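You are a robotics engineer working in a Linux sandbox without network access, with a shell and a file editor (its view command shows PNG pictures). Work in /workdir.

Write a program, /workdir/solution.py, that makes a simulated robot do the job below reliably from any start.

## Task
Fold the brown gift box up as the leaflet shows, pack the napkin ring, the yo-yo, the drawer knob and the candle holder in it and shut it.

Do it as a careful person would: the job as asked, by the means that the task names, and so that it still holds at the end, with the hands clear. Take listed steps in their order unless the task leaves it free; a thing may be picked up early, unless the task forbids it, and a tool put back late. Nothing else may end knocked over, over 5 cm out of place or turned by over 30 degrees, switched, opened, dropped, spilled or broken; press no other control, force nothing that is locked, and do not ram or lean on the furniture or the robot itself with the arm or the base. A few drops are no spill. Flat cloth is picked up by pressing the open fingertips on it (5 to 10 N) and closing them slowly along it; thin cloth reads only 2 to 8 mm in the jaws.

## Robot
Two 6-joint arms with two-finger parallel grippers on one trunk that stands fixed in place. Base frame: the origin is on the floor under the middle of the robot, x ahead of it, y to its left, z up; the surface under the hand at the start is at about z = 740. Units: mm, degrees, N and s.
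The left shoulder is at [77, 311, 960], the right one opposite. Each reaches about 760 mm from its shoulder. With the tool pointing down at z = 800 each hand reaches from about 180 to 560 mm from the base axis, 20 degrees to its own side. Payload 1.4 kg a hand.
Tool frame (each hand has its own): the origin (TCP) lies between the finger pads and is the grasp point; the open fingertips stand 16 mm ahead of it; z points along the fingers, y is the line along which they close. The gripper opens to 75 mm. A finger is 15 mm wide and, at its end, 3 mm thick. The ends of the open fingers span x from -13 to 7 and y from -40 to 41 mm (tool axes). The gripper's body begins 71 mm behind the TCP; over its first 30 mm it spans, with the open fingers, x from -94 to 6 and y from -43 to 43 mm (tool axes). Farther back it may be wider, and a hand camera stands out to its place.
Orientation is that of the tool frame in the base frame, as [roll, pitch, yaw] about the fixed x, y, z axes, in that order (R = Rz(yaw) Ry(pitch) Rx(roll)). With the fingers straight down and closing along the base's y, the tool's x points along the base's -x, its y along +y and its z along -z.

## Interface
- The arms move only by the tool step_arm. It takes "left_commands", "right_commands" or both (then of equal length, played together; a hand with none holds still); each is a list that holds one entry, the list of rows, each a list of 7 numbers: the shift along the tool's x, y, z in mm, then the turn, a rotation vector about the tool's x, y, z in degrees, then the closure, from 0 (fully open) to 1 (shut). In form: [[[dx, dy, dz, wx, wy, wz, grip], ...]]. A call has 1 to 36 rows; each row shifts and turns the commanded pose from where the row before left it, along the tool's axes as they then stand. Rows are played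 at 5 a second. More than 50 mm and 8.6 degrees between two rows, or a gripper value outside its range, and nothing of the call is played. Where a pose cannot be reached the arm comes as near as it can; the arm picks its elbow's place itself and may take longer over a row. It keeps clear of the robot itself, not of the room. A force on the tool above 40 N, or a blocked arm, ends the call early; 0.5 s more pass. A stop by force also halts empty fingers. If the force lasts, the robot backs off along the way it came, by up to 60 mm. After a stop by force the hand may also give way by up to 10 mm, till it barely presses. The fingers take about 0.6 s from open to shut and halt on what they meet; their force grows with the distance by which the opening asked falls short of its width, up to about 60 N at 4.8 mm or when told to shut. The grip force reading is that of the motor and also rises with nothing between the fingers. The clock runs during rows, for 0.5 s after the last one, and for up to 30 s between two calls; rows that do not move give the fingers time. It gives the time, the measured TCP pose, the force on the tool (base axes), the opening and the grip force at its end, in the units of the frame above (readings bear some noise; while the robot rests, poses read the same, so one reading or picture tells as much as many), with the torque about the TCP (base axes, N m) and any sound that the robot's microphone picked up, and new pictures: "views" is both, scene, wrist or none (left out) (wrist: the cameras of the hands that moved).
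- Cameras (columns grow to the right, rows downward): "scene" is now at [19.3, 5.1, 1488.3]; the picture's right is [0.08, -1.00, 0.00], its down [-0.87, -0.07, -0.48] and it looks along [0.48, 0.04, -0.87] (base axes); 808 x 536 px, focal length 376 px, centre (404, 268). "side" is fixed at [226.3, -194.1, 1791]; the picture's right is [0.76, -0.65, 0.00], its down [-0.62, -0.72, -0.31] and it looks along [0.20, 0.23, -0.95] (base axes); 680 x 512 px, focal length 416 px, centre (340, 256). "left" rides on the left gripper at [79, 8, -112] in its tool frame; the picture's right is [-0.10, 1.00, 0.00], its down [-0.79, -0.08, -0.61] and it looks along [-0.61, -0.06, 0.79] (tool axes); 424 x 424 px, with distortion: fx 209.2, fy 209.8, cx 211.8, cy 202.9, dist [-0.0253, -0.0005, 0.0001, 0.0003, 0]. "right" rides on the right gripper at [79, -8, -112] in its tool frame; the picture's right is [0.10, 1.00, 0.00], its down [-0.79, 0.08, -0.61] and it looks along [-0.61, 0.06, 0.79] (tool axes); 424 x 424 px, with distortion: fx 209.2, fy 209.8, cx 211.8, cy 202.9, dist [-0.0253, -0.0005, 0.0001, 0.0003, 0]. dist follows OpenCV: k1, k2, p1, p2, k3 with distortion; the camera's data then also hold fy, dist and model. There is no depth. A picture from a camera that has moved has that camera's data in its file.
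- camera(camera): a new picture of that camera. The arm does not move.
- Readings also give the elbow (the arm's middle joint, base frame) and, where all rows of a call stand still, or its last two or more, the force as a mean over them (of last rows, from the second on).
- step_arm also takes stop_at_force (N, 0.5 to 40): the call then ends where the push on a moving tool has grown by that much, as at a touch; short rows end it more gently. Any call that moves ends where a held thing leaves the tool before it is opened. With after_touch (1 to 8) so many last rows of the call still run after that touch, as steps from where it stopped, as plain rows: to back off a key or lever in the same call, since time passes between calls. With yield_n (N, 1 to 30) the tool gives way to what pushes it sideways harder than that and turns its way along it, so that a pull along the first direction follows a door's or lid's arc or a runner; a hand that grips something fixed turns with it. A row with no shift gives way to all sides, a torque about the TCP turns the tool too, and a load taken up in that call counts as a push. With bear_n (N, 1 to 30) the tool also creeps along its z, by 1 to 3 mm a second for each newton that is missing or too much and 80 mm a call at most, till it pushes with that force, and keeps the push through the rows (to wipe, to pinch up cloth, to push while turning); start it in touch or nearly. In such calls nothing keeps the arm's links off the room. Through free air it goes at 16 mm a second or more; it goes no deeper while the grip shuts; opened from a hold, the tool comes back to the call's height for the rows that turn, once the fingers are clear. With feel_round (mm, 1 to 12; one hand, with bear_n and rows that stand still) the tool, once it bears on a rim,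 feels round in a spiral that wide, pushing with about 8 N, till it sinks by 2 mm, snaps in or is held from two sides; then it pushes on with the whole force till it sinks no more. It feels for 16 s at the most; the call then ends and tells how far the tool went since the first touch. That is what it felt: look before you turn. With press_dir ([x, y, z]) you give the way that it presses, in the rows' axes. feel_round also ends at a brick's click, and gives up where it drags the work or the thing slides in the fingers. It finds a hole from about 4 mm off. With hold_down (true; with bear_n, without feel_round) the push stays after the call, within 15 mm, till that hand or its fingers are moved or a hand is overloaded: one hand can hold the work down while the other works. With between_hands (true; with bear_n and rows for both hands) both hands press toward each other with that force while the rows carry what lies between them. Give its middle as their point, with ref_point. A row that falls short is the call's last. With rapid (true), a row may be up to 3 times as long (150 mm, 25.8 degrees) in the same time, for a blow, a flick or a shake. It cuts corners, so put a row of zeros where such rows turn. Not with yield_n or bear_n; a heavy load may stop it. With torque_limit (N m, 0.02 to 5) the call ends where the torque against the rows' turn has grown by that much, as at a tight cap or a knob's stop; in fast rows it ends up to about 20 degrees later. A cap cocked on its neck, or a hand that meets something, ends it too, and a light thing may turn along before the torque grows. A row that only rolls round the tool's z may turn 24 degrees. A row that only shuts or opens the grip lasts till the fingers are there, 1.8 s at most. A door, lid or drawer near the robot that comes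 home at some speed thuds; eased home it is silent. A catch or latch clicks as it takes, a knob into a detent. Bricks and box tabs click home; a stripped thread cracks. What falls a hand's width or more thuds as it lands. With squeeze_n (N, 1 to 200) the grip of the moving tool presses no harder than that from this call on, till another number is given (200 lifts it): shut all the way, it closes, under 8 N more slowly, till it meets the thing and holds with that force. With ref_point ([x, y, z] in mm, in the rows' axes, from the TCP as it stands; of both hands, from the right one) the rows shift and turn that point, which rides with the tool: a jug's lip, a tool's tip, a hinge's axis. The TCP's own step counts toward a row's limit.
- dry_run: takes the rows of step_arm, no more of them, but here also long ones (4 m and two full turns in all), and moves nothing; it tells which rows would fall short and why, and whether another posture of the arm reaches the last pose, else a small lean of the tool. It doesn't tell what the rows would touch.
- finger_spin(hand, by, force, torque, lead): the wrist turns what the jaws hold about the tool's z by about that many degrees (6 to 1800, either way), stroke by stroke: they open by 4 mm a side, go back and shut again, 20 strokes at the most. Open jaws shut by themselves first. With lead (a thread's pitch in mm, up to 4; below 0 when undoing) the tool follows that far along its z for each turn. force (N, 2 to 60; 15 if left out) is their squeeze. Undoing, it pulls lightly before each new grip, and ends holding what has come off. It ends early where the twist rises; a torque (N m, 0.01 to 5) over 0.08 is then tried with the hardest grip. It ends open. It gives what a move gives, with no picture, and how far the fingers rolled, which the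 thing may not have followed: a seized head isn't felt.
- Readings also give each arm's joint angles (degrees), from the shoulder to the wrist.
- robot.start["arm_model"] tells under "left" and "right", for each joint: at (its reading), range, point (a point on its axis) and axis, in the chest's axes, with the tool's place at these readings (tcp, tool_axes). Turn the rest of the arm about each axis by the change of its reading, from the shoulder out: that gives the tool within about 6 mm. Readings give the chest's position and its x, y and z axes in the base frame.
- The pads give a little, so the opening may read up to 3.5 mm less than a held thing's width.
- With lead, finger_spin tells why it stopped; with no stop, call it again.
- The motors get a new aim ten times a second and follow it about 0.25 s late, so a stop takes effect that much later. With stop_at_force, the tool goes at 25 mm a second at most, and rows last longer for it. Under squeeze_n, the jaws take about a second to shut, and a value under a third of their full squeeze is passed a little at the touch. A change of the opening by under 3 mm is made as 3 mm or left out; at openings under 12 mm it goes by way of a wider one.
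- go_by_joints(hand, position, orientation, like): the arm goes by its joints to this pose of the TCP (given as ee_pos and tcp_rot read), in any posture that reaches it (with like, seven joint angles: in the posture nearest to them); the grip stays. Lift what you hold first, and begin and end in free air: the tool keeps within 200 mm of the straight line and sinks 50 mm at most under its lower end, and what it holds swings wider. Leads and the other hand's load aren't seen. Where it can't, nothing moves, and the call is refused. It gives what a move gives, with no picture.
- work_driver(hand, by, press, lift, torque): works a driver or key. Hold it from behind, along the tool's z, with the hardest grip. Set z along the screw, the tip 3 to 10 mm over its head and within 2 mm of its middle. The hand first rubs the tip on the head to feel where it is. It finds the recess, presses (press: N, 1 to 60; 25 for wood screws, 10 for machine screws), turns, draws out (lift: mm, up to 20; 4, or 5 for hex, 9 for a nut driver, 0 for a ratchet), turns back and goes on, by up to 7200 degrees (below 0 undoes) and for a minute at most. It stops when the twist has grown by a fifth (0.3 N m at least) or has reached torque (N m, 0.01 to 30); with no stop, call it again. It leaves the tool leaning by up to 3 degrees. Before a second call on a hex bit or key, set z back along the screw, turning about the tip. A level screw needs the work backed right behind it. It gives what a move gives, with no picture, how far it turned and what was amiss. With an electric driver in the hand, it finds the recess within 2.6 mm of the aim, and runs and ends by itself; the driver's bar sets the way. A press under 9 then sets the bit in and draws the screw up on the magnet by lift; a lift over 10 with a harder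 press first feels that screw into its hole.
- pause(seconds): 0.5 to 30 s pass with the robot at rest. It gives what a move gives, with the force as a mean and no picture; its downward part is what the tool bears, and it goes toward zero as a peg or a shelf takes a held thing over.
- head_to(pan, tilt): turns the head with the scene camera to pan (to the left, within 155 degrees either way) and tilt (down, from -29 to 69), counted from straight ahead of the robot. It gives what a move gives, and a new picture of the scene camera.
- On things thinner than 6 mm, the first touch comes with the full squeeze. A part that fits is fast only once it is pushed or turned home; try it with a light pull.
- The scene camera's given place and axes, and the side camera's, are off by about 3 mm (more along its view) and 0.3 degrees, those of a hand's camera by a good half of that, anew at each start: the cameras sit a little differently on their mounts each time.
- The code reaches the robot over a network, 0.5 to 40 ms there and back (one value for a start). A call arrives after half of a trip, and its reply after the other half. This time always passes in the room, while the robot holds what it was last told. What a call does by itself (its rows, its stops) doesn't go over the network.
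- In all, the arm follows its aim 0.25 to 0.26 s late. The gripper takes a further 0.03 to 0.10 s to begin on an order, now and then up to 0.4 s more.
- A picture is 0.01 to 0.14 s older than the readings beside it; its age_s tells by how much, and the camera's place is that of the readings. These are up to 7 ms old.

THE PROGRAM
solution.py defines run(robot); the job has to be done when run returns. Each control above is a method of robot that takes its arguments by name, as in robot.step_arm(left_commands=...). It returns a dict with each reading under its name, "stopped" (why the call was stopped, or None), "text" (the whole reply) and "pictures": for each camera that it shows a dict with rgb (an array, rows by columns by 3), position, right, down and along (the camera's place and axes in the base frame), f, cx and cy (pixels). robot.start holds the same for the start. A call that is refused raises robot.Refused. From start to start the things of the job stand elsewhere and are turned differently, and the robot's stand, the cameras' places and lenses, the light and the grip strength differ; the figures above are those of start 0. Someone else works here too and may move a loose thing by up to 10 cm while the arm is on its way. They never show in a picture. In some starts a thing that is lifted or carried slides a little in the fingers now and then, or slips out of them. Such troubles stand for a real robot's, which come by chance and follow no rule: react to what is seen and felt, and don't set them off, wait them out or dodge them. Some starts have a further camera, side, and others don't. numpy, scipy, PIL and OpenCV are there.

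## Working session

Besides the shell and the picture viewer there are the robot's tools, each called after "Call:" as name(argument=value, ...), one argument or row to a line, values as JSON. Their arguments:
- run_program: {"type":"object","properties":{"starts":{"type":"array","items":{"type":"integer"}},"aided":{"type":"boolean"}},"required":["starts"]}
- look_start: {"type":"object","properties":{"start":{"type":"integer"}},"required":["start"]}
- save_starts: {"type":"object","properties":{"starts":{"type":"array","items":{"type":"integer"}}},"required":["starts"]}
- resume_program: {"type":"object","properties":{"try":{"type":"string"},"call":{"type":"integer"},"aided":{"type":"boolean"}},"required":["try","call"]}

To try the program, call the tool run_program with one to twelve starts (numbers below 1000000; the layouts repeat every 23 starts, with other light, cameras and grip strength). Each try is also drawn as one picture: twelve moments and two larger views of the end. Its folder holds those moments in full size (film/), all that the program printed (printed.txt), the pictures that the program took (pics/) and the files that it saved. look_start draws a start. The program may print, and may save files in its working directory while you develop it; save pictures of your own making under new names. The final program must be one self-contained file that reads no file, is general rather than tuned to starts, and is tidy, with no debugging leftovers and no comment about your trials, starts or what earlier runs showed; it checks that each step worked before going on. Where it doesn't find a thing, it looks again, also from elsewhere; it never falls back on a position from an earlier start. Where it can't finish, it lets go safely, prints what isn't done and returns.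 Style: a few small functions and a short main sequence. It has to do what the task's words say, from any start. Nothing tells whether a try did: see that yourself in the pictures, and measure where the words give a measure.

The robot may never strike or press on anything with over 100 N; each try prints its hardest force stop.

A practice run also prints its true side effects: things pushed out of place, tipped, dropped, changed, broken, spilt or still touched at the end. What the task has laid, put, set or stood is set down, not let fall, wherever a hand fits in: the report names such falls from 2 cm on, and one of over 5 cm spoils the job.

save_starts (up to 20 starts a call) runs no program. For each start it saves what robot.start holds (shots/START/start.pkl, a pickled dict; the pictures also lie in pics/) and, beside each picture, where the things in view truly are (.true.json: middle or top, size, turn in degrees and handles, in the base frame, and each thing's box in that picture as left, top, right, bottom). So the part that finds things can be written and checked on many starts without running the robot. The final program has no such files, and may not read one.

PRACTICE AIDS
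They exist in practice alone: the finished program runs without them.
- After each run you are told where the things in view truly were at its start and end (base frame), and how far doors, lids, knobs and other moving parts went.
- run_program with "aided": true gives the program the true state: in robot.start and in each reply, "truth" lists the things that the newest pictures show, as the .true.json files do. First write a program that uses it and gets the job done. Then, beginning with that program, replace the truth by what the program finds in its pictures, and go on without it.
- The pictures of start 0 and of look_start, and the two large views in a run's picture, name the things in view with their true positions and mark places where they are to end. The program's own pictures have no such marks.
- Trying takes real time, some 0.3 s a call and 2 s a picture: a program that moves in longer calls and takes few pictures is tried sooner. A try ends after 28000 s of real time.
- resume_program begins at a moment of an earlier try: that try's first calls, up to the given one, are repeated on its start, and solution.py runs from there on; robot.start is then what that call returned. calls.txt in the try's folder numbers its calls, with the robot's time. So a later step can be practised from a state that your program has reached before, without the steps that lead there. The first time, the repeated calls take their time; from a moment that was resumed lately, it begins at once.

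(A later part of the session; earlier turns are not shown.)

```bash
cd /workdir; ls; ls src dev; cat src/a_core.py
```

```text
__pycache__
ck.sh
dev
lg.sh
mk.sh
pics
runs
shots
solution.py
src
start0
stats.py
v
vr.sh
dev:
calfit.pkl
e1.py
e10.py
e11.py
e2.py
e3.py
e4.py
e5.py
e6.py
e7.py
e8.py
e9.py
f1.py
f2.py
fake.py
kin.py
lib0.py
lib1.py
lib2.py
mont.py
pre.py
prim.py
show.py
t1.py
t10.py
t2.py
t3.py
t4.py
t5.py
t6.py
t7.py
t8.py
t9.py
top.py
vis0.py

src:
a_core.py
b_eye.py
c_task.py
y_job.py
z_dev.py
"""Fold a mailer box from its flat blank, pack four things in it and shut it.

Millimetres, degrees and newtons throughout. The box's own frame has its origin under the
middle of the floor, y toward the lid and z up.
"""
from collections import namedtuple

import cv2
import numpy as np
from scipy.optimize import least_squares
from scipy.spatial.transform import Rotation


class Failed(Exception):
    """A step did not work and could not be put right."""


# ---------------------------------------------------------------- geometry

TABLE = 740.0
X, Y, Z = np.eye(3)
SIDE = {"left": 1, "right": -1}
OTHER = {"left": "right", "right": "left"}


def cs(angle):
    return np.array([np.cos(np.radians(angle)), np.sin(np.radians(angle))])


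def azimuth(v):
    return np.degrees(np.arctan2(v[1], v[0]))


def wrap(angle):
    return (angle + 180) % 360 - 180


def rot(axis, angle):
    (x, y, z), (c, s) = axis, cs(angle)
    return c * np.eye(3) + s * np.array([[0, -z, y], [z, 0, -x], [-y, x, 0]]) + (1 - c) * np.outer(axis, axis)


def rotvec(R):
    return Rotation.from_matrix(R).as_rotvec(degrees=True)


def matrix(v):
    return Rotation.from_rotvec(v, degrees=True).as_matrix()


def tool(heading, toward=0, tilt=0):
    """The tool pointing down with its camera toward one azimuth, then leant toward another."""
    return rot(np.r_[cs(toward + 90), 0], tilt) @ rot(Z, heading) @ np.diag([1.0, -1, -1])


TIP = np.array([0, 0, 16.0])

# The point `tip` of the tool is at `at`, the jaws are `gap` apart and the tool exerts `push`.
Way = namedtuple("Way", "at R gap push tip", defaults=(0, np.zeros(3), TIP))


class Frame:
    """A frame on the table; a mirrored one turns the right hand's moves into the left hand's."""

    def __init__(self, x, y, yaw, mirror=1):
        self.origin, self.yaw, self.mirror = np.array([x, y, TABLE]), yaw, mirror
        self.R = rot(Z, yaw) * (1, mirror, 1)

    def at(self, x, y, z=0):
        return self.origin + self.R @ (x, y, z)

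    def local(self, point):
        return (point - self.origin) @ self.R

    def sub(self, x, y, yaw=0, mirror=1):
        return Frame(*self.at(x, y)[:2], self.yaw + self.mirror * yaw, self.mirror * mirror)

    def side(self, hand):
        """This frame, with its x toward the given hand."""
        return self if hand == "right" else self.sub(0, 0, 180, -1)

    def way(self, at, R, gap=0, push=(0, 0, 0), tip=TIP):
        flip = (1, self.mirror, 1)
        return Way(self.at(*at), self.R @ R * flip, gap, self.R @ push, np.multiply(tip, flip))


# ---------------------------------------------------------------- the arms

JOINT_RANGE = np.array([[-148, -88, 14, -88, 2, -118], [173, 118, 175, 88, 178, 118]])
STIFFNESS = np.array([80, 80, 80, 17, 15, 15.0])  # N m / rad
FRICTION = np.array([0.3, 1.2, 0.95, 0.55, 0.7, 0.58])  # how far a joint trails its aim
BACKLASH = np.array([0.25, 0.1, 0, 0.25, 0.2, 0.35])
FLEX = 0.12  # share of a joint's yielding that its reading does not show
HULL = [((84, 0, -118), 35), ((-44, 0, -75), 70), ((-44, 0, -150), 48)]  # balls round the gripper


def forward(hand, q):
    s = SIDE[hand]
    R = rot(Z, -s * q[0])
    p = np.array([60, 300 * s, 960]) + R @ (20, 0, 0)
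    for bend, link in ((q[1], (0, 0, 264)), (q[2] - 90, (245, 0, 60)), (q[3], (74, 0, 0))):
        R = R @ rot(Y, bend)
        p = p + R @ link
    R = R @ rot(Z, s * (q[4] - 90)) @ rot(X, -s * q[5])
    return p + R @ (166.3, 0, -44), R @ rot(Y, 90)


def inverse(hand, p, R):
    s = SIDE[hand]
    wrist = p - R @ (44, 0, 166.3) - (60, 300 * s, 960)
    L = rot(Z, -azimuth(wrist)) @ R
    swing, pitch = np.degrees(np.arcsin(L[1, 2])), azimuth((L[0, 2], -L[2, 2]))
    M = (rot(Y, pitch) @ rot(Z, swing)).T @ L
    reach = np.array([np.hypot(*wrist[:2]) - 20, wrist[2]]) - 74 * cs(-pitch)
    a, b, c = 264, np.hypot(245, 60), np.hypot(*reach)
    shoulder, elbow = np.degrees(np.arccos(np.clip(
        [(a * a + c * c - b * b) / (2 * a * c), (a * a + b * b - c * c) / (2 * a * b)], -1, 1)))
    q2, q3 = 90 - azimuth(reach) - shoulder, 180 + azimuth((245, 60)) - elbow
    return np.array([-s * azimuth(wrist), q2, q3, pitch + 90 - q2 - q3, 90 + s * swing,
                     -s * azimuth((-M[2, 0], M[1, 0]))])


def sag(q):
    """How far the joints bend under the arm's weight beyond what they read."""
    upper, fore, wrist = cs(q[1])[1], cs(q[1] + q[2] - 103.8)[0], cs(q[1] + q[2] + q[3] - 90)[0]
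    return np.array([0, 0.5 * upper + 0.35 * fore + 0.1 * wrist, 0.3 * fore + 0.09 * wrist, 0.7 * wrist, 0, 0])


def yielding(hand, q, way):
    """How far each joint's aim must lead for the tool to exert way.push."""
    if not way.push.any():
        return np.zeros(6)
    points = np.array([p + R @ way.tip for p, R in (forward(hand, q + d) for d in np.eye(7, 6) * 0.01)])
    return np.degrees((points[:6] - points[6]) @ way.push / 1000 / np.radians(0.01) / STIFFNESS)


def room(hand, ways):
    """The least room, in degrees or thirds of a millimetre, that the ways leave to the arm's limits."""
    least = 90
    for way in ways:
        q = inverse(hand, way.at - way.R @ way.tip, way.R)
        for q in (q, q + yielding(hand, q, way)):
            p, R = forward(hand, q)
            body = min(np.hypot(*np.maximum((p + R @ c)[::2] - (150, 830), 0)) - r for c, r in HULL)
            least = min(least, *(q - JOINT_RANGE[0] - (0, 0, 8, 0, 0, 0)), *(JOINT_RANGE[1] - q), body / 3)
    return least


def choose(hand, plan, options):
    """The first option whose ways plan(option) are well within reach, else the one that comes nearest."""
    return max(options, key=lambda option: min(room(hand, plan(option)), 7))


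class Arm:
    """Turns true poses of one tool into rows that allow for the joints' offsets, friction and softness."""

    def __init__(self, hand, reading):
        self.hand, self.offset, self.height, self.views = hand, np.zeros(6), 0.0, []
        self.sense = np.zeros(6)
        self.read(reading)
        self.restart(self.width)

    def read(self, reading):
        R = Rotation.from_euler("xyz", reading[self.hand + "_tcp_rot"], degrees=True).as_matrix()
        self.q = inverse(self.hand, np.array(reading[self.hand + "_ee_pos"]), R)
        self.width = reading[self.hand + "_gripper_width"]

    def restart(self, gap):
        """Go on from where the arm is read, which is now its aim."""
        self.aim, self.lead = self.q, np.zeros(6)
        self.settle()
        self.way = Way(self.point(), self.pose()[1], gap)

    def bent(self):
        """The true joint angles, but for their offsets."""
        return self.q + sag(self.q) - BACKLASH * self.sense - FLEX * self.lead

    def pose(self):
        p, R = forward(self.hand, self.bent() + self.offset)
        return p + self.height * Z, R

    def point(self, tip=TIP):
        p, R = self.pose()
        return p + R @ tip

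    def error(self):
        return self.point(self.way.tip) - self.way.at

    def joints(self, way):
        q = inverse(self.hand, way.at - way.R @ way.tip - self.height * Z, way.R) - self.offset
        return q - sag(q)

    def settle(self):
        """Let the next move begin from where the freely hanging arm has come to rest."""
        self.goal = self.q - BACKLASH * self.sense

    def rows(self, way):
        q = self.joints(way)
        self.sense = np.clip(self.sense + (q - self.goal) / 0.15, -1, 1)
        self.goal, self.way, self.lead = q, way, yielding(self.hand, q, way)
        p0, R0 = forward(self.hand, self.aim)
        q = q + (1 + FLEX) * self.lead + (FRICTION + BACKLASH) * self.sense
        self.aim = np.clip(q, JOINT_RANGE[0] + 1, JOINT_RANGE[1] - 1)
        p1, R1 = forward(self.hand, self.aim)
        shift, turn = p1 - p0, rotvec(R0.T @ R1)
        n = int(max(np.linalg.norm(shift) / 49, np.linalg.norm(turn) / 8.4)) + 1
        grip = float(np.clip(1 - way.gap / 75, 0, 1))
        return [[*map(float, shift @ R0 @ matrix(turn * k / n) / n), *map(float, turn / n), grip] for k in range(n)]

    def steps(self, ways, speed):
        """The ways cut into steps of one row each."""
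        last, out = self.way, []
        for way in ways:
            start, turn = last.at + last.R @ (way.tip - last.tip), rotvec(last.R.T @ way.R)
            n = int(max(np.linalg.norm(way.at - start) / speed, np.linalg.norm(turn) / min(speed, 7),
                        np.linalg.norm(way.push - last.push) / 3)) + 1
            out += [Way(start + (way.at - start) * u, last.R @ matrix(turn * u), way.gap,
                        last.push + (way.push - last.push) * u, way.tip) for u in np.arange(1, n + 1) / n]
            last = way
        return out


class Hands:
    """Moves the two arms along ways."""

    def __init__(self, robot):
        self.robot, self.arm = robot, {hand: Arm(hand, robot.start) for hand in SIDE}
        self.heard, self.lost = "", set()

    def read(self, reply):
        self.heard += reply["text"]
        for arm in self.arm.values():
            arm.read(reply)

    def move(self, hand, ways, speed=35, wait=2, **limits):
        """Play the ways, at so many millimetres a row."""
        arm = self.arm[hand]
        rows = [row for step in arm.steps(ways, speed) for row in arm.rows(step)]
        rows += [[0] * 6 + rows[-1][6:]] * wait
        for k in range(0, len(rows), 36):
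            reply = self.robot.step_arm(**{hand + "_commands": [rows[k:k + 36]]}, **limits)
            self.read(reply)
            if reply["stopped"] or "out of reach" in reply["text"]:
                for each in self.arm.values() if reply["stopped"] else [arm]:
                    each.restart(each.way.gap)
                    self.lost.add(each.hand)
                raise Failed(f"the {hand} arm was stopped")

    def hover(self, hand, way, speed=35):
        """Go to a way in free air, exactly."""
        arm = self.arm[hand]
        self.move(hand, [way], speed)
        if np.linalg.norm(arm.error()) > 2:
            arm.settle()
            self.move(hand, [way])

    def touch(self, hand, way, force):
        """Come down on a surface and press on it; this tells the tool's true height."""
        arm, pressing = self.arm[hand], way._replace(push=-force * Z)
        self.move(hand, [way._replace(at=way.at - 2 * Z), pressing._replace(at=way.at - 2 * Z)], 8)
        error = way.at[2] - arm.point(way.tip)[2]
        if abs(error) > 12:
            raise Failed(f"the {hand} hand did not come down where it should")
        arm.height += error
        arm.way, arm.goal = pressing, arm.joints(way)

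    def insist(self, hand, most):
        """Push harder, up to a force, till the tool is where its last way put it."""
        arm = self.arm[hand]
        for _ in range(4):
            way, force = arm.way, np.linalg.norm(arm.way.push)
            lag = -arm.error() @ way.push / force
            if lag < 1 or force >= most:
                break
            self.move(hand, [way._replace(push=way.push / force * min(force + 0.5 + 0.25 * lag, most))])

    def rise(self, hand, height=75):
        """Stop pushing and go straight up to a height above the table."""
        arm = self.arm[hand]
        free = arm.way._replace(push=np.zeros(3))
        if free.at[2] < TABLE + height - 1 or arm.way.push.any():
            self.move(hand, [free, free._replace(at=np.r_[free.at[:2], max(TABLE + height, free.at[2])])], 15)

    def travel(self, hand, way, height=75):
        """Go up, over to above the way, and down to it."""
        self.rise(hand, height)
        if way.at[2] < TABLE + height:
            self.move(hand, [way._replace(at=np.r_[way.at[:2], TABLE + height])], wait=0)
        self.hover(hand, way, 20)

    def withdraw(self, hand, height=75):
        """Leave the work to the other hand and the cameras."""
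        arm = self.arm[hand]
        away = Way(np.array([330, 330 * SIDE[hand], TABLE + 170]), tool(180), arm.way.gap)
        if np.linalg.norm(arm.way.at - away.at) > 1:
            self.rise(hand, height)
            self.move(hand, [away])
        if hand in self.lost:
            p, R = forward(hand, arm.aim)
            self.read(self.robot.go_by_joints(hand=hand, position=p.tolist(),
                                              orientation=Rotation.from_matrix(R).as_euler("xyz", degrees=True).tolist()))
            self.lost.remove(hand)
```

```bash
cd /workdir; cat src/b_eye.py src/c_task.py
```

```text
# ---------------------------------------------------------------- the cameras

HALF_OUTLINE = [(70.5, 256.7), (82, 220), (87, 220), (87, 212.7), (124, 198.7), (124, 153.5), (121, 146.7),
                (113, 131.7), (100, 117.7), (95, 113.7), (95, 111.7), (125, 111.7), (135, 93), (135, 58.2),
                (136.5, 58.2), (136.5, -58.2), (135, -58.2), (135, -96.5), (125.5, -116.3), (95, -116.3),
                (95, -106.5), (88.3, -106.5), (88.3, -113.5), (85.7, -155.3), (67, -155.3), (66, -158.6),
                (35, -158.6), (34, -155.3)]
OUTLINE = np.array(HALF_OUTLINE + [(-x, y) for x, y in HALF_OUTLINE[::-1]])
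MOUNT = {hand: (np.array([79.2, 7.7 * s, -112.1]), rot(Z, 90 + 5.58 * s) @ rot(X, -37.78)) for hand, s in SIDE.items()}


def border(polygon, step=4):
    """Points along the longer edges of a clockwise polygon, and the outward normals there."""
    points, normals = [], []
    for a, b in zip(polygon, np.roll(polygon, -1, 0)):
        length = np.linalg.norm(b - a)
        if length >= 9:
            t = (b - a) / length
            for d in np.linspace(2.5, length - 2.5, max(2, int(length / step))):
                points.append([*(a + d * t), 0])
                normals.append([-t[1], t[0], 0])
    return np.array(points), np.array(normals)


class Picture:
    def __init__(self, data):
        self.data, self.position = data, np.array(data["position"], float)
        self.axes = Rotation.from_matrix(np.c_[data["right"], data["down"], data["along"]]).as_matrix()
        rgb = cv2.GaussianBlur(data["rgb"].astype("f4"), (0, 0), 0.7) + 4
        self.tan = np.log(rgb[..., 1] / rgb[..., 2]) + 0.25 * np.log(rgb[..., 1])
        self.dark = cv2.dilate((rgb.max(2) < 70).astype("u1"), np.ones((5, 5)))

    def mount(self, hand, q):
        """Place the camera on a hand whose true joint angles are q."""
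        p, R = forward(hand, q)
        self.position, self.axes = p + R @ MOUNT[hand][0], R @ MOUNT[hand][1]
        return self

    def project(self, points):
        c, d = self.data, (points - self.position) @ self.axes
        xy = d[..., :2] / np.maximum(d[..., 2:], 1)
        r2 = np.minimum((xy * xy).sum(-1, keepdims=True), 4)
        k1, k2 = c.get("dist", (0, 0))[:2]
        return xy * (1 + r2 * (k1 + r2 * k2)) * (c["f"], c.get("fy", c["f"])) + (c["cx"], c["cy"])

    def outline(self, box, reach):
        """Points of the flat blank's rim, the pixels where the rim is seen near them, and its normals there."""
        points, normals = border(OUTLINE)
        points, normals = points @ box.R.T + box.origin, normals @ box.R.T
        points[:, 2] += 3 * (((self.position - points) * normals).sum(1) < 0)
        uv = self.project(points)
        n = (self.project(points + np.cross(normals, Z)) - uv)[:, ::-1] * (-1, 1)
        n *= (np.sign(((self.project(points + normals) - uv) * n).sum(1)) / np.linalg.norm(n, axis=1))[:, None]
        offsets = np.arange(-reach - 1, reach + 1.01, 0.25)
        grid = (uv[:, None] + offsets[:, None] * n[:, None] - 0.5).astype("f4")
        profile = cv2.remap(self.tan, grid, None, cv2.INTER_LINEAR)
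        fall = profile[:, :-8] - profile[:, 8:]
        fall[cv2.remap(self.dark, grid, None, cv2.INTER_NEAREST, borderValue=1)[:, 4:-4] > 0] = 0
        seen = fall.max(1) > 0.08
        return points[seen], (uv + offsets[4:-4][fall.argmax(1), None] * n)[seen], n[seen]

    def misfit(self, points, pixels, normals):
        return ((self.project(points) - pixels) * normals).sum(1)


def calibrate(arm, picture, box):
    """Refine the arm's joint offsets by one more picture that its hand took of the flat blank."""
    q, tries = arm.bent(), []
    for guess in [(0,) * 6] if arm.views else [(0,) * 6, (0, 1, -2, 3, 0, 0), (0, -1, 2, -2, 0, 0)]:
        offset = arm.offset + guess
        for reach in (30, 20, 12, 8, 5, 3, 3):
            rim = picture.mount(arm.hand, q + offset).outline(box, reach)
            fit = least_squares(lambda o: np.r_[picture.mount(arm.hand, q + o).misfit(*rim), o / 3], offset,
                                loss="cauchy", f_scale=max(0.5, reach / 5), max_nfev=10)
            offset = fit.x
        tries.append(((abs(fit.fun) < 0.7).sum(), offset, rim))
    matched, offset, rim = max(tries, key=lambda each: each[0])
    if matched > 60:
        arm.views.append((picture, q, rim))
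        arm.offset = least_squares(
            lambda o: np.concatenate([p.mount(arm.hand, q + o).misfit(*rim) for p, q, rim in arm.views] + [o / 2]),
            offset, loss="soft_l1", f_scale=2).x
        arm.way = Way(arm.point(), arm.pose()[1], arm.way.gap)
    return matched


# ---------------------------------------------------------------- the job

FOLDING_POSE = Frame(400, 0, -90)
PACKING_POSE = Frame(370, 60, -180)
WALL, HALF_WIDTH, HALF_DEPTH = 45, 91.5, 61.5
FINGER = np.array([(x, y, -up) for up, back, half in ((0, 6, 2.5), (8, 13, 4.2), (16, 20, 6), (24, 27, 9), (32, 34, 12))
                   for x in (6, -back) for y in (half, -half)])  # the shut fingers, from their tip


def xz(v, y=0):
    return np.array([v[0], y, v[1]])


def under(angle, tilt, length, depth=11):
    """Where, out and up from its hinge, a shut fingertip holds a flap at an angle."""
    face = 103 - tilt
    if angle < face:
        return length * cs(angle) + 1.5 * cs(angle - 90) - depth * cs(face) + 2.5 * cs(face - 90) + (0, 1.5)
    return (length - depth) * cs(angle) + 4 * cs(angle - 90) + (0, 1.5)


def fingertip(gap, side=1):
    return np.array([0, side * gap / 2, 16])


class Job:
    def __init__(self, hands):
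        self.hands = hands

    def facing(self):
        """The box's frame, or that frame turned round, whichever has its y away from the robot."""
        return self.box if self.box.R[0, 1] > 0 else self.box.sub(0, 0, 180)

    def clear(self):
        """Take both hands away, the one that holds the card last, and look."""
        for hand in sorted(SIDE, key=lambda hand: self.hands.arm[hand].way.push.any()):
            self.hands.withdraw(hand)
        self.look()

    def calibrate(self):
        centre = Frame(np.clip(self.box.origin[0], 390, 420), np.clip(self.box.origin[1], -80, 80), -90)
        for hand in SIDE:
            for at, R in (((90, -80, 140), tool(-100, -30, 15)), ((100, -70, 90), tool(-70, 0, 25)),
                          ((70, -90, 70), tool(-110, -60, 5))):
                self.hands.move(hand, [centre.side(hand).way(at, R)])
                self.calibrate_by(hand)
            self.hands.withdraw(hand)

    def calibrate_by(self, hand):
        picture = Picture(self.hands.robot.camera(camera=hand)["pictures"][hand])
        return calibrate(self.hands.arm[hand], picture, self.box)

    def hold(self, hand, way, force=16):
        """Press the card down with the shut fingertips."""
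        self.hands.travel(hand, way._replace(at=way.at + 20 * Z))
        self.hands.touch(hand, way, force)

    def drag(self, goal):
        """Slide the flat blank under a fingertip till its middle is at the goal."""
        for _ in range(3):
            shift = goal - self.box.origin
            if np.linalg.norm(shift) < 25:
                return
            hand = "left" if self.box.origin[1] > 0 else "right"
            start = Way(self.box.at(0, 0, 3), tool(180, 125 * SIDE[hand], 15))
            along = shift / np.linalg.norm(shift)
            self.hold(hand, start, 12)
            pull, end = 10 * along - 12 * Z, start.at + shift - 10 * along
            self.hands.move(hand, [start._replace(push=pull), Way(end, start.R, 0, pull), Way(end, start.R, 0, -6 * Z)], 10)
            self.hands.withdraw(hand)
            self.look()

    def crease_side(self, hand):
        """Start a side's fold: one hand holds it down while the other lifts the blank by its far edge."""
        lifter, hands = OTHER[hand], self.hands
        self.hold(hand, self.facing().side(hand).way((114, 0, 3), tool(-90, 0, 25)))
        hinge, span = self.facing().side(lifter).sub(-HALF_WIDTH, 0), 2 * HALF_WIDTH + WALL

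        def way(at, push=(0, 0)):
            return hinge.way(xz(at), tool(-90, 0, 12), 30, xz(push), fingertip(30, -1))

        def arc(angles):
            return [way((span - 3) * cs(a), -6 * cs(a)) for a in angles]

        hands.travel(lifter, way((span + 14, 20)))
        hands.touch(lifter, way((span + 12, 0)), 6)
        hands.move(lifter, [way((span, 0), (-10, -6)), way((span - 2, 0), (-8, -3))], 4)
        hands.move(lifter, arc(range(0, 46, 5)), 8)
        self.peek(lifter)
        hands.move(lifter, arc(range(45, 9, -5)) + [way((span - 3) * cs(8), (-2, 0)), way((span + 25, 25))], 12)
        self.clear()

    def sweep(self, hand, hinge, R, length, top, force, start=20):
        """Fold a flap that stands off the table over to an angle, with a finger behind it."""
        def way(at, push=(0, 0)):
            return hinge.way(xz(at), R, 0, xz(push))

        def arc(angles, share):
            return [way(under(a, 40, length), force * np.clip(share(a), 0, 1) * cs(a + 90)) for a in angles]

        self.hands.travel(hand, way((length + 24, 15)))
        self.hands.move(hand, [way((length + 12, 1)), way((length - 6, 1))], 10)
        self.hands.move(hand, arc(range(start, top + 1, 5), lambda a: (a - 20) / (top - 40)), 5)
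        self.hands.insist(hand, 2 * force)
        self.peek(hand)
        self.hands.move(hand, arc(range(top, 70, -10), lambda a: (a - top + 50) / 50) + [way((length, 55))], 8)

    def fold_side(self, hand):
        self.hold(OTHER[hand], self.facing().side(OTHER[hand]).way((10, 0, 3), tool(-90, 0, 25)))
        self.sweep(hand, self.facing().side(hand).sub(HALF_WIDTH, 0), tool(-90, 0, 40), WALL, 143, 5.5)
        self.clear()

    def fold_ears(self, hand):
        self.hold(OTHER[hand], self.box.side(OTHER[hand]).way((30, 0, 3), tool(-90, 0, 25)))
        frame, lean = self.box.side(hand), rot(Y, 94 - self.angle(hand + " side"))
        self.fold_back_ear(hand, frame, lean)
        self.fold_front_ear(hand, frame, lean)
        self.clear()

    def fold_back_ear(self, hand, frame, lean):
        """Push the ear round with a finger, low at first so that the side does not give way instead."""
        R = rot(Y, 25) @ tool(-90, -90, 6)
        hull = FINGER @ R.T

        def way(angle, off=0, lift=0):
            turn, share = lean @ rot(Z, angle), np.clip(angle / 85, 0, 1)
            height, ahead = 15 + 14 * share, -turn @ X
            off += 1.5 + (hull[hull @ lean @ Z < 46 - height] @ ahead).max()
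            at = (HALF_WIDTH, 58.2, 1.5 + lift) + turn @ (off, 41 - 7 * share, height)
            return frame.way(at, R, 0, np.clip(angle / 50, 0, 3) * ahead * (lift == 0))

        self.hands.travel(hand, way(-10, 12, 4))
        self.hands.move(hand, [way(a) for a in range(-10, 91, 10)], 6)
        self.peek(hand)
        self.hands.move(hand, [way(a) for a in range(100, 166, 5)], 6)
        self.peek(hand)
        self.hands.move(hand, [way(a, 2, 1) for a in range(165, 59, -15)] + [way(60, 2, 50)], 12)

    def fold_front_ear(self, hand, frame, lean):
        """Take the ear between the fingers and turn it round its hinge."""
        def way(angle, gap=0):
            turn = lean @ rot(Z, -angle)
            push = -np.clip(angle / 50, 0, 3) * turn @ X * (gap == 0)
            return frame.way((HALF_WIDTH, -58.2, 1.5) + turn @ (0, -35, 27), turn @ tool(90), gap, push)

        self.pinch(hand, way(30)._replace(push=np.zeros(3)), 70)
        self.hands.move(hand, [way(a) for a in range(30, 166, 5)], 6)
        self.peek(hand)
        self.hands.move(hand, [way(a) for a in range(160, 99, -10)] + [way(88)._replace(push=np.zeros(3))], 8)
        self.let_go(hand)

    def pinch(self, hand, way, gap=36):
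        """Take hold of a standing wall."""
        self.hands.travel(hand, way._replace(at=way.at - 50 * way.R[:, 2], gap=gap))
        self.hands.hover(hand, way._replace(gap=gap), 15)
        self.hands.move(hand, [way], wait=5)

    def let_go(self, hand):
        way = self.hands.arm[hand].way._replace(push=np.zeros(3))
        self.hands.move(hand, [way])
        self.hands.move(hand, [way._replace(gap=30)] * 4 + [way._replace(gap=30, at=way.at - 50 * way.R[:, 2])], 15)

    def side_grip(self, hand, y, lean):
        """The point and the tool's axes for pinching a side, leant toward the front by an angle."""
        wall = self.angle(hand + " side")
        return xz((HALF_WIDTH, 1.5) + 16 * cs(wall), y), rot(Y, 90 - wall) @ tool(-90, -90, lean)

    def crease_end(self, hand, end, place, top=48):
        """Start the fold of the front or back wall by tipping the tray onto it, and set the tray at a place."""
        pivot = np.array([0, end * HALF_DEPTH, 0])
        at, R = self.side_grip(hand, end * 25, 9 + end * 31)

        def way(box, angle):
            turn = rot(X, -end * angle)
            return box.side(hand).way(pivot + turn @ (at - pivot), turn @ R, 0, -min(angle / 3, 7) * Z)

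        self.pinch(hand, way(self.box, 0))
        self.hands.move(hand, [way(self.box, a) for a in range(0, top + 1, 6)], 4)
        self.peek(hand, "scene")
        self.hands.move(hand, [way(self.box, a) for a in range(top, -1, -6)] + [way(place, 0)], 6)
        self.let_go(hand)
        self.clear()

    def roll_front(self):
        """Raise the front wall, roll its top and the inner wall over the ears and press the tabs home."""
        hand, hands = "right", self.hands
        self.hold("left", self.box.side("left").way((45, 15, 3), tool(-90, 0, 30)))
        hinge = self.box.sub(20, -HALF_DEPTH, -90)

        def behind(wall, top, inner, tilt, force):
            turn = wall + top + inner
            at = WALL * cs(wall) + 7 * cs(wall + top) + under(turn, tilt, 42, 13)
            return hinge.way(xz(at), tool(90, 0, tilt), 0, xz(force * cs(turn + 90)))

        def astride(inner, gap, force):
            at = (-7, WALL + 1.5) + 28 * cs(180 + inner) + 2.5 * cs(270 + inner) * -1
            return hinge.way(xz(at), tool(90), gap, xz(force * cs(270 + inner)), fingertip(gap, -1))

        hands.travel(hand, hinge.way((112, 0, 12), tool(90, 0, 28)))
        hands.move(hand, [hinge.way((80, 0, 12), tool(90, 0, 28))], 10)
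        for stage in ([(25, 2, 2, 28, 0), (40, 8, 6, 28, 1), (55, 14, 11, 28, 1.5)],
                      [(70, 22, 18, 28, 2), (80, 29, 24, 20, 2.5), (90, 37, 29, 10, 3)],
                      [(90, 50, 40, 0, 3)]):
            hands.move(hand, [behind(*each) for each in stage], 5)
            self.peek(hand, "scene")
        hands.move(hand, [astride(0, gap, 3) for gap in range(0, 49, 6)], 5)
        self.peek(hand, "scene")
        for stage in ((10, 20, 30), (40, 50, 60), (70, 80)):
            hands.move(hand, [astride(a, 16 + 30 * cs(a)[0], 3) for a in stage], 4)
            self.peek(hand, "scene")
        hands.move(hand, [hinge.way((-3.5, 0, 20), tool(90))], wait=5)
        self.peek(hand, "scene")
        self.let_go(hand)
        self.clear()

    def move_thing(self, hand, name, goal):
        hands, start = self.hands, self.find(name)
        options = [tool(180, azimuth((60, 300 * SIDE[hand]) - start[:2]), t) for t in (0, 10, 20, 30, 40)]
        R = choose(hand, lambda R: [Way(p + z * Z, R, tip=np.zeros(3)) for p in (start, goal) for z in (22, 75)], options)
        way = Way(start + 22 * Z, R, 75, tip=np.zeros(3))
        hands.travel(hand, way._replace(at=start + 70 * Z))
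        way = way._replace(at=self.find(name, hand) + 22 * Z)
        hands.hover(hand, way)
        hands.move(hand, [way._replace(gap=0)], wait=5)
        self.peek(hand)
        hands.travel(hand, way._replace(at=goal + 22 * Z, gap=0))
        hands.move(hand, [hands.arm[hand].way._replace(gap=75)], wait=4)
        hands.rise(hand, 75)
```

```bash
cd /workdir; cat src/z_dev.py src/y_job.py dev/f1.py dev/f2.py mk.sh vr.sh ck.sh lg.sh; cat dev/show.py
```

```text
# ================= development rig (not part of the final program)
import pickle, glob, os
LOG = open('log.txt', 'w')
np.set_printoptions(precision=0, suppress=True, linewidth=200)
def log(*a): print(*a, file=LOG, flush=True)
BALLS = [((0, 0, 12), 6, 1), ((-10, 0, -20), 16, 1), ((-25, 0, -48), 24, 1)] + [((x, y, -78), 22, 0) for x in (-15, -44, -72) for y in (-22, 22)] + [((-44, 0, z), 32, 0) for z in (-110, -140, -170)] + [((84, 0, -118), 22, 0), ((20, 0, -105), 12, 0), ((50, 0, -105), 12, 0)]
def balls(p, R, gap):
    return np.array([[*(p + R @ (np.array(c) + [0, s * f * gap / 2, 0])), r] for c, r, f in BALLS for s in ((-1, 1) if f else (1,))])
class Counter:
    def __init__(s, robot): s.robot = robot; s.k = 0; s.start = robot.start; s.Refused = getattr(robot, 'Refused', Exception)
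    def __getattr__(s, a):
        f = getattr(s.robot, a)
        def call(**kw):
            r = f(**kw); s.k += 1
            if 'clock' in r: s.last = r
            return r
        return call
class Virtual:
    def __init__(s, n): s.start = pickle.load(open(f'/workdir/shots/{n}/start.pkl', 'rb')); s.n = n
class DevHands(Hands):
    verbose = 1
    def __init__(s, robot):
        s.virtual = isinstance(robot, Virtual)
        if 'left_ee_pos' in robot.start: super().__init__(Counter(robot))
        else: s.robot = Counter(robot)
    def move(s, hand, ways, speed=35, wait=2, **limits):
        import sys
        arm, oth = s.arm[hand], s.arm[OTHER[hand]]
        f = sys._getframe(1); names = []
        while f and len(names) < 2: names.append(f.f_code.co_name); f = f.f_back
        tag = hand[0] + ' ' + '<'.join(names)
        if s.virtual:
            st = arm.steps(ways, max(speed, 15)); m = min((room(hand, [w]), i) for i, w in enumerate(st)); d = 999
            O = balls(*forward(oth.hand, oth.aim), oth.way.gap)
            for w in st:
                arm.rows(w); A = balls(*forward(hand, arm.aim), w.gap)
                d = min(d, (np.linalg.norm(A[:, None, :3] - O[None, :, :3], axis=2) - A[:, 3:] - O[:, 3]).min())
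            arm.q = arm.goal + FLEX * arm.lead + BACKLASH * arm.sense
            if m[0] < 3 or d < 12:
                w = st[m[1]]; log('!!', tag, f'room {m[0]:.0f} arms {d:.0f}', w.at, inverse(hand, w.at - w.R @ w.tip, w.R))
            return True
        h0 = len(s.heard); w = ways[-1]; B = s.job.box; ok = True
        try: super().move(hand, ways, speed, wait, **limits)
        except Failed as e: ok = False; err = e
        extra = [l for l in s.heard[h0:].replace('clock', '\nclock').split('\n') if l and not l.startswith(('left_', 'right_', 'chest', 'head', 'clock', 'stops so far')) and 'joints allow' not in l]
        if extra: log('   TEXT', extra)
        if not ok or (s.verbose and names[0] not in ('hover', 'rise', 'travel', 'withdraw', 'insist', 'touch')) or s.verbose > 1:
            log(f"{s.robot.last['clock']:.0f}", tag, B.local(arm.point(w.tip)), 'e', (arm.point(w.tip) - w.at) @ B.R, 'F', np.array(s.robot.last[hand + '_wrist_force']) @ B.R, f'w{arm.width:.1f}', '' if ok else 'STOP')
        if not ok: raise err
    def hover(s, hand, way, speed=35):
        super().hover(hand, way, speed); e = s.arm[hand].error()
        if not s.virtual and np.linalg.norm(e) > 5: log("   hover error", hand[0], e @ s.job.box.R)
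    def touch(s, hand, way, force):
        super().touch(hand, way, force)
        if not s.virtual and s.verbose: log('   height', hand[0], round(s.arm[hand].height, 1))
class Dev:
    """mixin: truth, snapshots, marks"""
    n = 0
    def note(s, r):
        t = r.get('truth') or []
        t = t['things'] if isinstance(t, dict) else t
        seen = {x['name'].replace('brown gift box ', '').replace('brown gift ', ''): x for x in t}
        s.T = {**getattr(s, 'T', {}), **seen}; return seen
    def snap(s, *cams, tag=''):
        if s.hands.virtual: return {}
        seen = {}
        for c in cams:
            r = s.hands.robot.camera(camera=c); pickle.dump(r, open(f'snap{s.n:03d}_{c}.pkl', 'wb')); seen.update(s.note(r))
        ab = lambda n: ''.join(w[0] for w in n.split()).upper() if n != 'lid' else 'LID'
        b = seen.get('box')
        log(f'   #{s.n}', tag, *((b['centre'], b['yaw'], b['tilt']) if b else '?'), ' '.join(f"{ab(n)}={t['now']:.0f}" for n, t in sorted(seen.items()) if 'now' in t and abs(t['now']) > 1.5))
        s.n += 1; return seen
    def reframe(s, *cams):
        b = s.snap(*cams).get('box')
        if b: s.box = Frame(*b['centre'][:2], b['yaw'])
    def mark(s, name):
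        if s.hands.virtual: return log('--', name)
        log('MARK', name, 'call', s.hands.robot.k)
        pickle.dump({'job': {k: v for k, v in s.__dict__.items() if k not in ('hands', 'robot', 'box')}, 'box': (*s.box.origin[:2], s.box.yaw), 'k': s.hands.robot.k,
                     'arms': {h: {**a.__dict__, 'way': tuple(a.way), 'views': []} for h, a in s.hands.arm.items()}}, open(f'mark_{name}.pkl', 'wb'))
    def load(s, run, name):
        d = pickle.load(open(glob.glob(f'/workdir/runs/{run}_*/mark_{name}.pkl')[0], 'rb'))
        s.__dict__.update(d['job']); s.box = Frame(*d['box']); s.n = 0; s.hands.robot.k = d['k']; s.hands.arm = {}; s.hands.heard = ''; s.hands.lost = set()
        for h, a in d['arms'].items():
            s.hands.arm[h] = Arm.__new__(Arm); s.hands.arm[h].__dict__.update({**a, 'way': Way(*a['way'])})

THINGS = ('napkin ring', 'yo-yo', 'drawer knob', 'candle holder')
class DevJob(Dev, Job):
    def __init__(s, robot):
        Job.__init__(s, DevHands(robot)); s.hands.job = s; s.box = FOLDING_POSE; s.T = {}; s.note(robot.start)
    def look(s, *cams): s.reframe(*(cams or ('scene',)))
    def peek(s, *cams): s.snap(*cams, tag='peek')
    def angle(s, name):
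        if s.hands.virtual: return 82
        return s.T[name]['now']
    def calibrate_by(s, hand):
        if s.hands.virtual: return
        m = Job.calibrate_by(s, hand); log('calib', hand, m, np.round(s.hands.arm[hand].offset, 1).tolist())
    def find(s, name, *cams):
        if cams: s.snap(*cams); log(name, s.T[name]['centre'])
        return np.r_[s.T[name]['centre'][:2], 740]
    def find(s, name, *cams):
        if cams: s.snap(*cams)
        p = np.r_[s.T[name]['centre'][:2], 740]
        return p - [8 * (p[0] > 560), 0, 0]
def run(robot):
    j = DevJob(robot); H = j.hands; V = H.virtual
    if V: j.box = Frame(391,-45,-92)
    j.clear(); j.calibrate(); j.snap('left','right'); H.verbose = 0
    if not V:
        for n, g in (('yo-yo',(330,350)),('napkin ring',(450,350)),('candle holder',(330,-390)),('drawer knob',(450,-390))):
            j.move_thing('left' if g[1]>0 else 'right', n, np.r_[g,740])
    j.clear()
    if V: j.box = FOLDING_POSE
    j.drag(FOLDING_POSE.origin); j.mark('placed')
    for h in SIDE: j.crease_side(h)
    j.mark('creased')
    for h in SIDE: j.fold_side(h)
    j.mark('sides'); H.verbose = 1
    for h in SIDE: j.fold_ears(h)
    j.mark('ears')
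    j.crease_end('right',-1,Frame(450,0,-90)); j.mark('frontcrease')
    if V: j.box = Frame(450,0,-90); j.roll_front()
def run(robot):
    j = DevJob(robot); H = j.hands; j.load('044','frontcrease')
    j.roll_front(); j.mark('front'); log([l for l in H.heard.split('\n') if 'click' in l or 'sound' in l])
#!/bin/bash
cd /workdir; cat src/[a-c]_*.py src/z_dev.py src/y_job.py "$@" > solution.py; python3 -m py_compile solution.py
#!/bin/bash
mkdir -p /tmp/vr; cd /tmp/vr; python3 -c "
exec(open('/workdir/solution.py').read())
run(Virtual(${1:-3}))"; cat log.txt
#!/bin/bash
cd /tmp/vr && python3 /workdir/dev/fake.py ${1:-3} 2>&1 | tail -4
#!/bin/bash
cat $(ls -d /workdir/runs/* | tail -${2:-1} | head -1)/log.txt | tail -n +${1:-1} | sed -E 's/ [A-Z]+=-?0\.[0-4]\b//g; s/ +/ /g; s/\[ /[/g; s/\.0\b//g; s/\. / /g; s/\.\]/]/g'
import sys,glob,pickle,cv2,numpy as np
sys.path.insert(0,'/workdir/dev')
from mont import mont
# show.py run cols width spec...   spec: 3r / 3l / 3s / 3d [:x0,y0,x1,y1]
run=sorted(glob.glob('/workdir/runs/*'))[int(sys.argv[1])] if sys.argv[1].startswith('-') else glob.glob(f'/workdir/runs/{sys.argv[1]}_*')[0]
ims=[]
for s in sys.argv[4:]:
    s,*crop=s.split(':'); c={'r':'right','l':'left','s':'scene','d':'side'}[s[-1]]
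    im=pickle.load(open(f'{run}/snap{int(s[:-1]):03d}_{c}.pkl','rb'))['pictures'][c]['rgb'][...,::-1].copy()
    b=list(map(int,crop[0].split(','))) if crop else {'s':(250,100,560,400),'d':(190,110,510,420)}.get(s[-1],(0,0,424,300))
    im=im[b[1]:b[3],b[0]:b[2]]; w=int(sys.argv[3])
    im=cv2.resize(im,(w,im.shape[0]*w//im.shape[1]),interpolation=cv2.INTER_CUBIC)
    im=((im/255.)**.8*255).astype('u1')
    cv2.putText(im,s,(5,20),0,.7,(0,0,255),2); ims.append(im)
mont(ims,int(sys.argv[2]),'/workdir/v/m.png')
```

```bash
cd /workdir; ls runs | tail -5; ./lg.sh; ls v pics | head -40
```

```text
042_start3
043_start3
044_start3
045_start3
046_start3
 height l -4.5
432 r roll_front<run [20 -146 10] e [-0 -5 -2] F [3 -3 1] w0 
436 r roll_front<run [22 -103 74] e [2 -4 1] F [2 -3 0] w0 
 #0 peek [452, 3, 745] -89 4 BW=4 FW=51 IW=7 LBE=62 LFE=88 LS=91 RBE=91 RFE=86 RS=68 WT=8
440 r roll_front<run [24 -55 64] e [4 -23 -3] F [2 -8 3] w0 
 #1 peek [453, 3, 743] -89 1 FW=91 IW=6 LBE=62 LFE=90 LS=92 RBE=91 RFE=93 RS=68 WT=9
 TEXT ['right hand out of reach, approached as far as the arm can: row 1 (row 1: the arm would meet the other arm; short by 3 mm and 2 degrees)']
441 r roll_front<run [24 -55 63] e [4 -28 8] F [3 -8 4] w0 STOP
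pics:

v:
a.png
all0.png
all1.png
b.png
leaf.png
m.png
```

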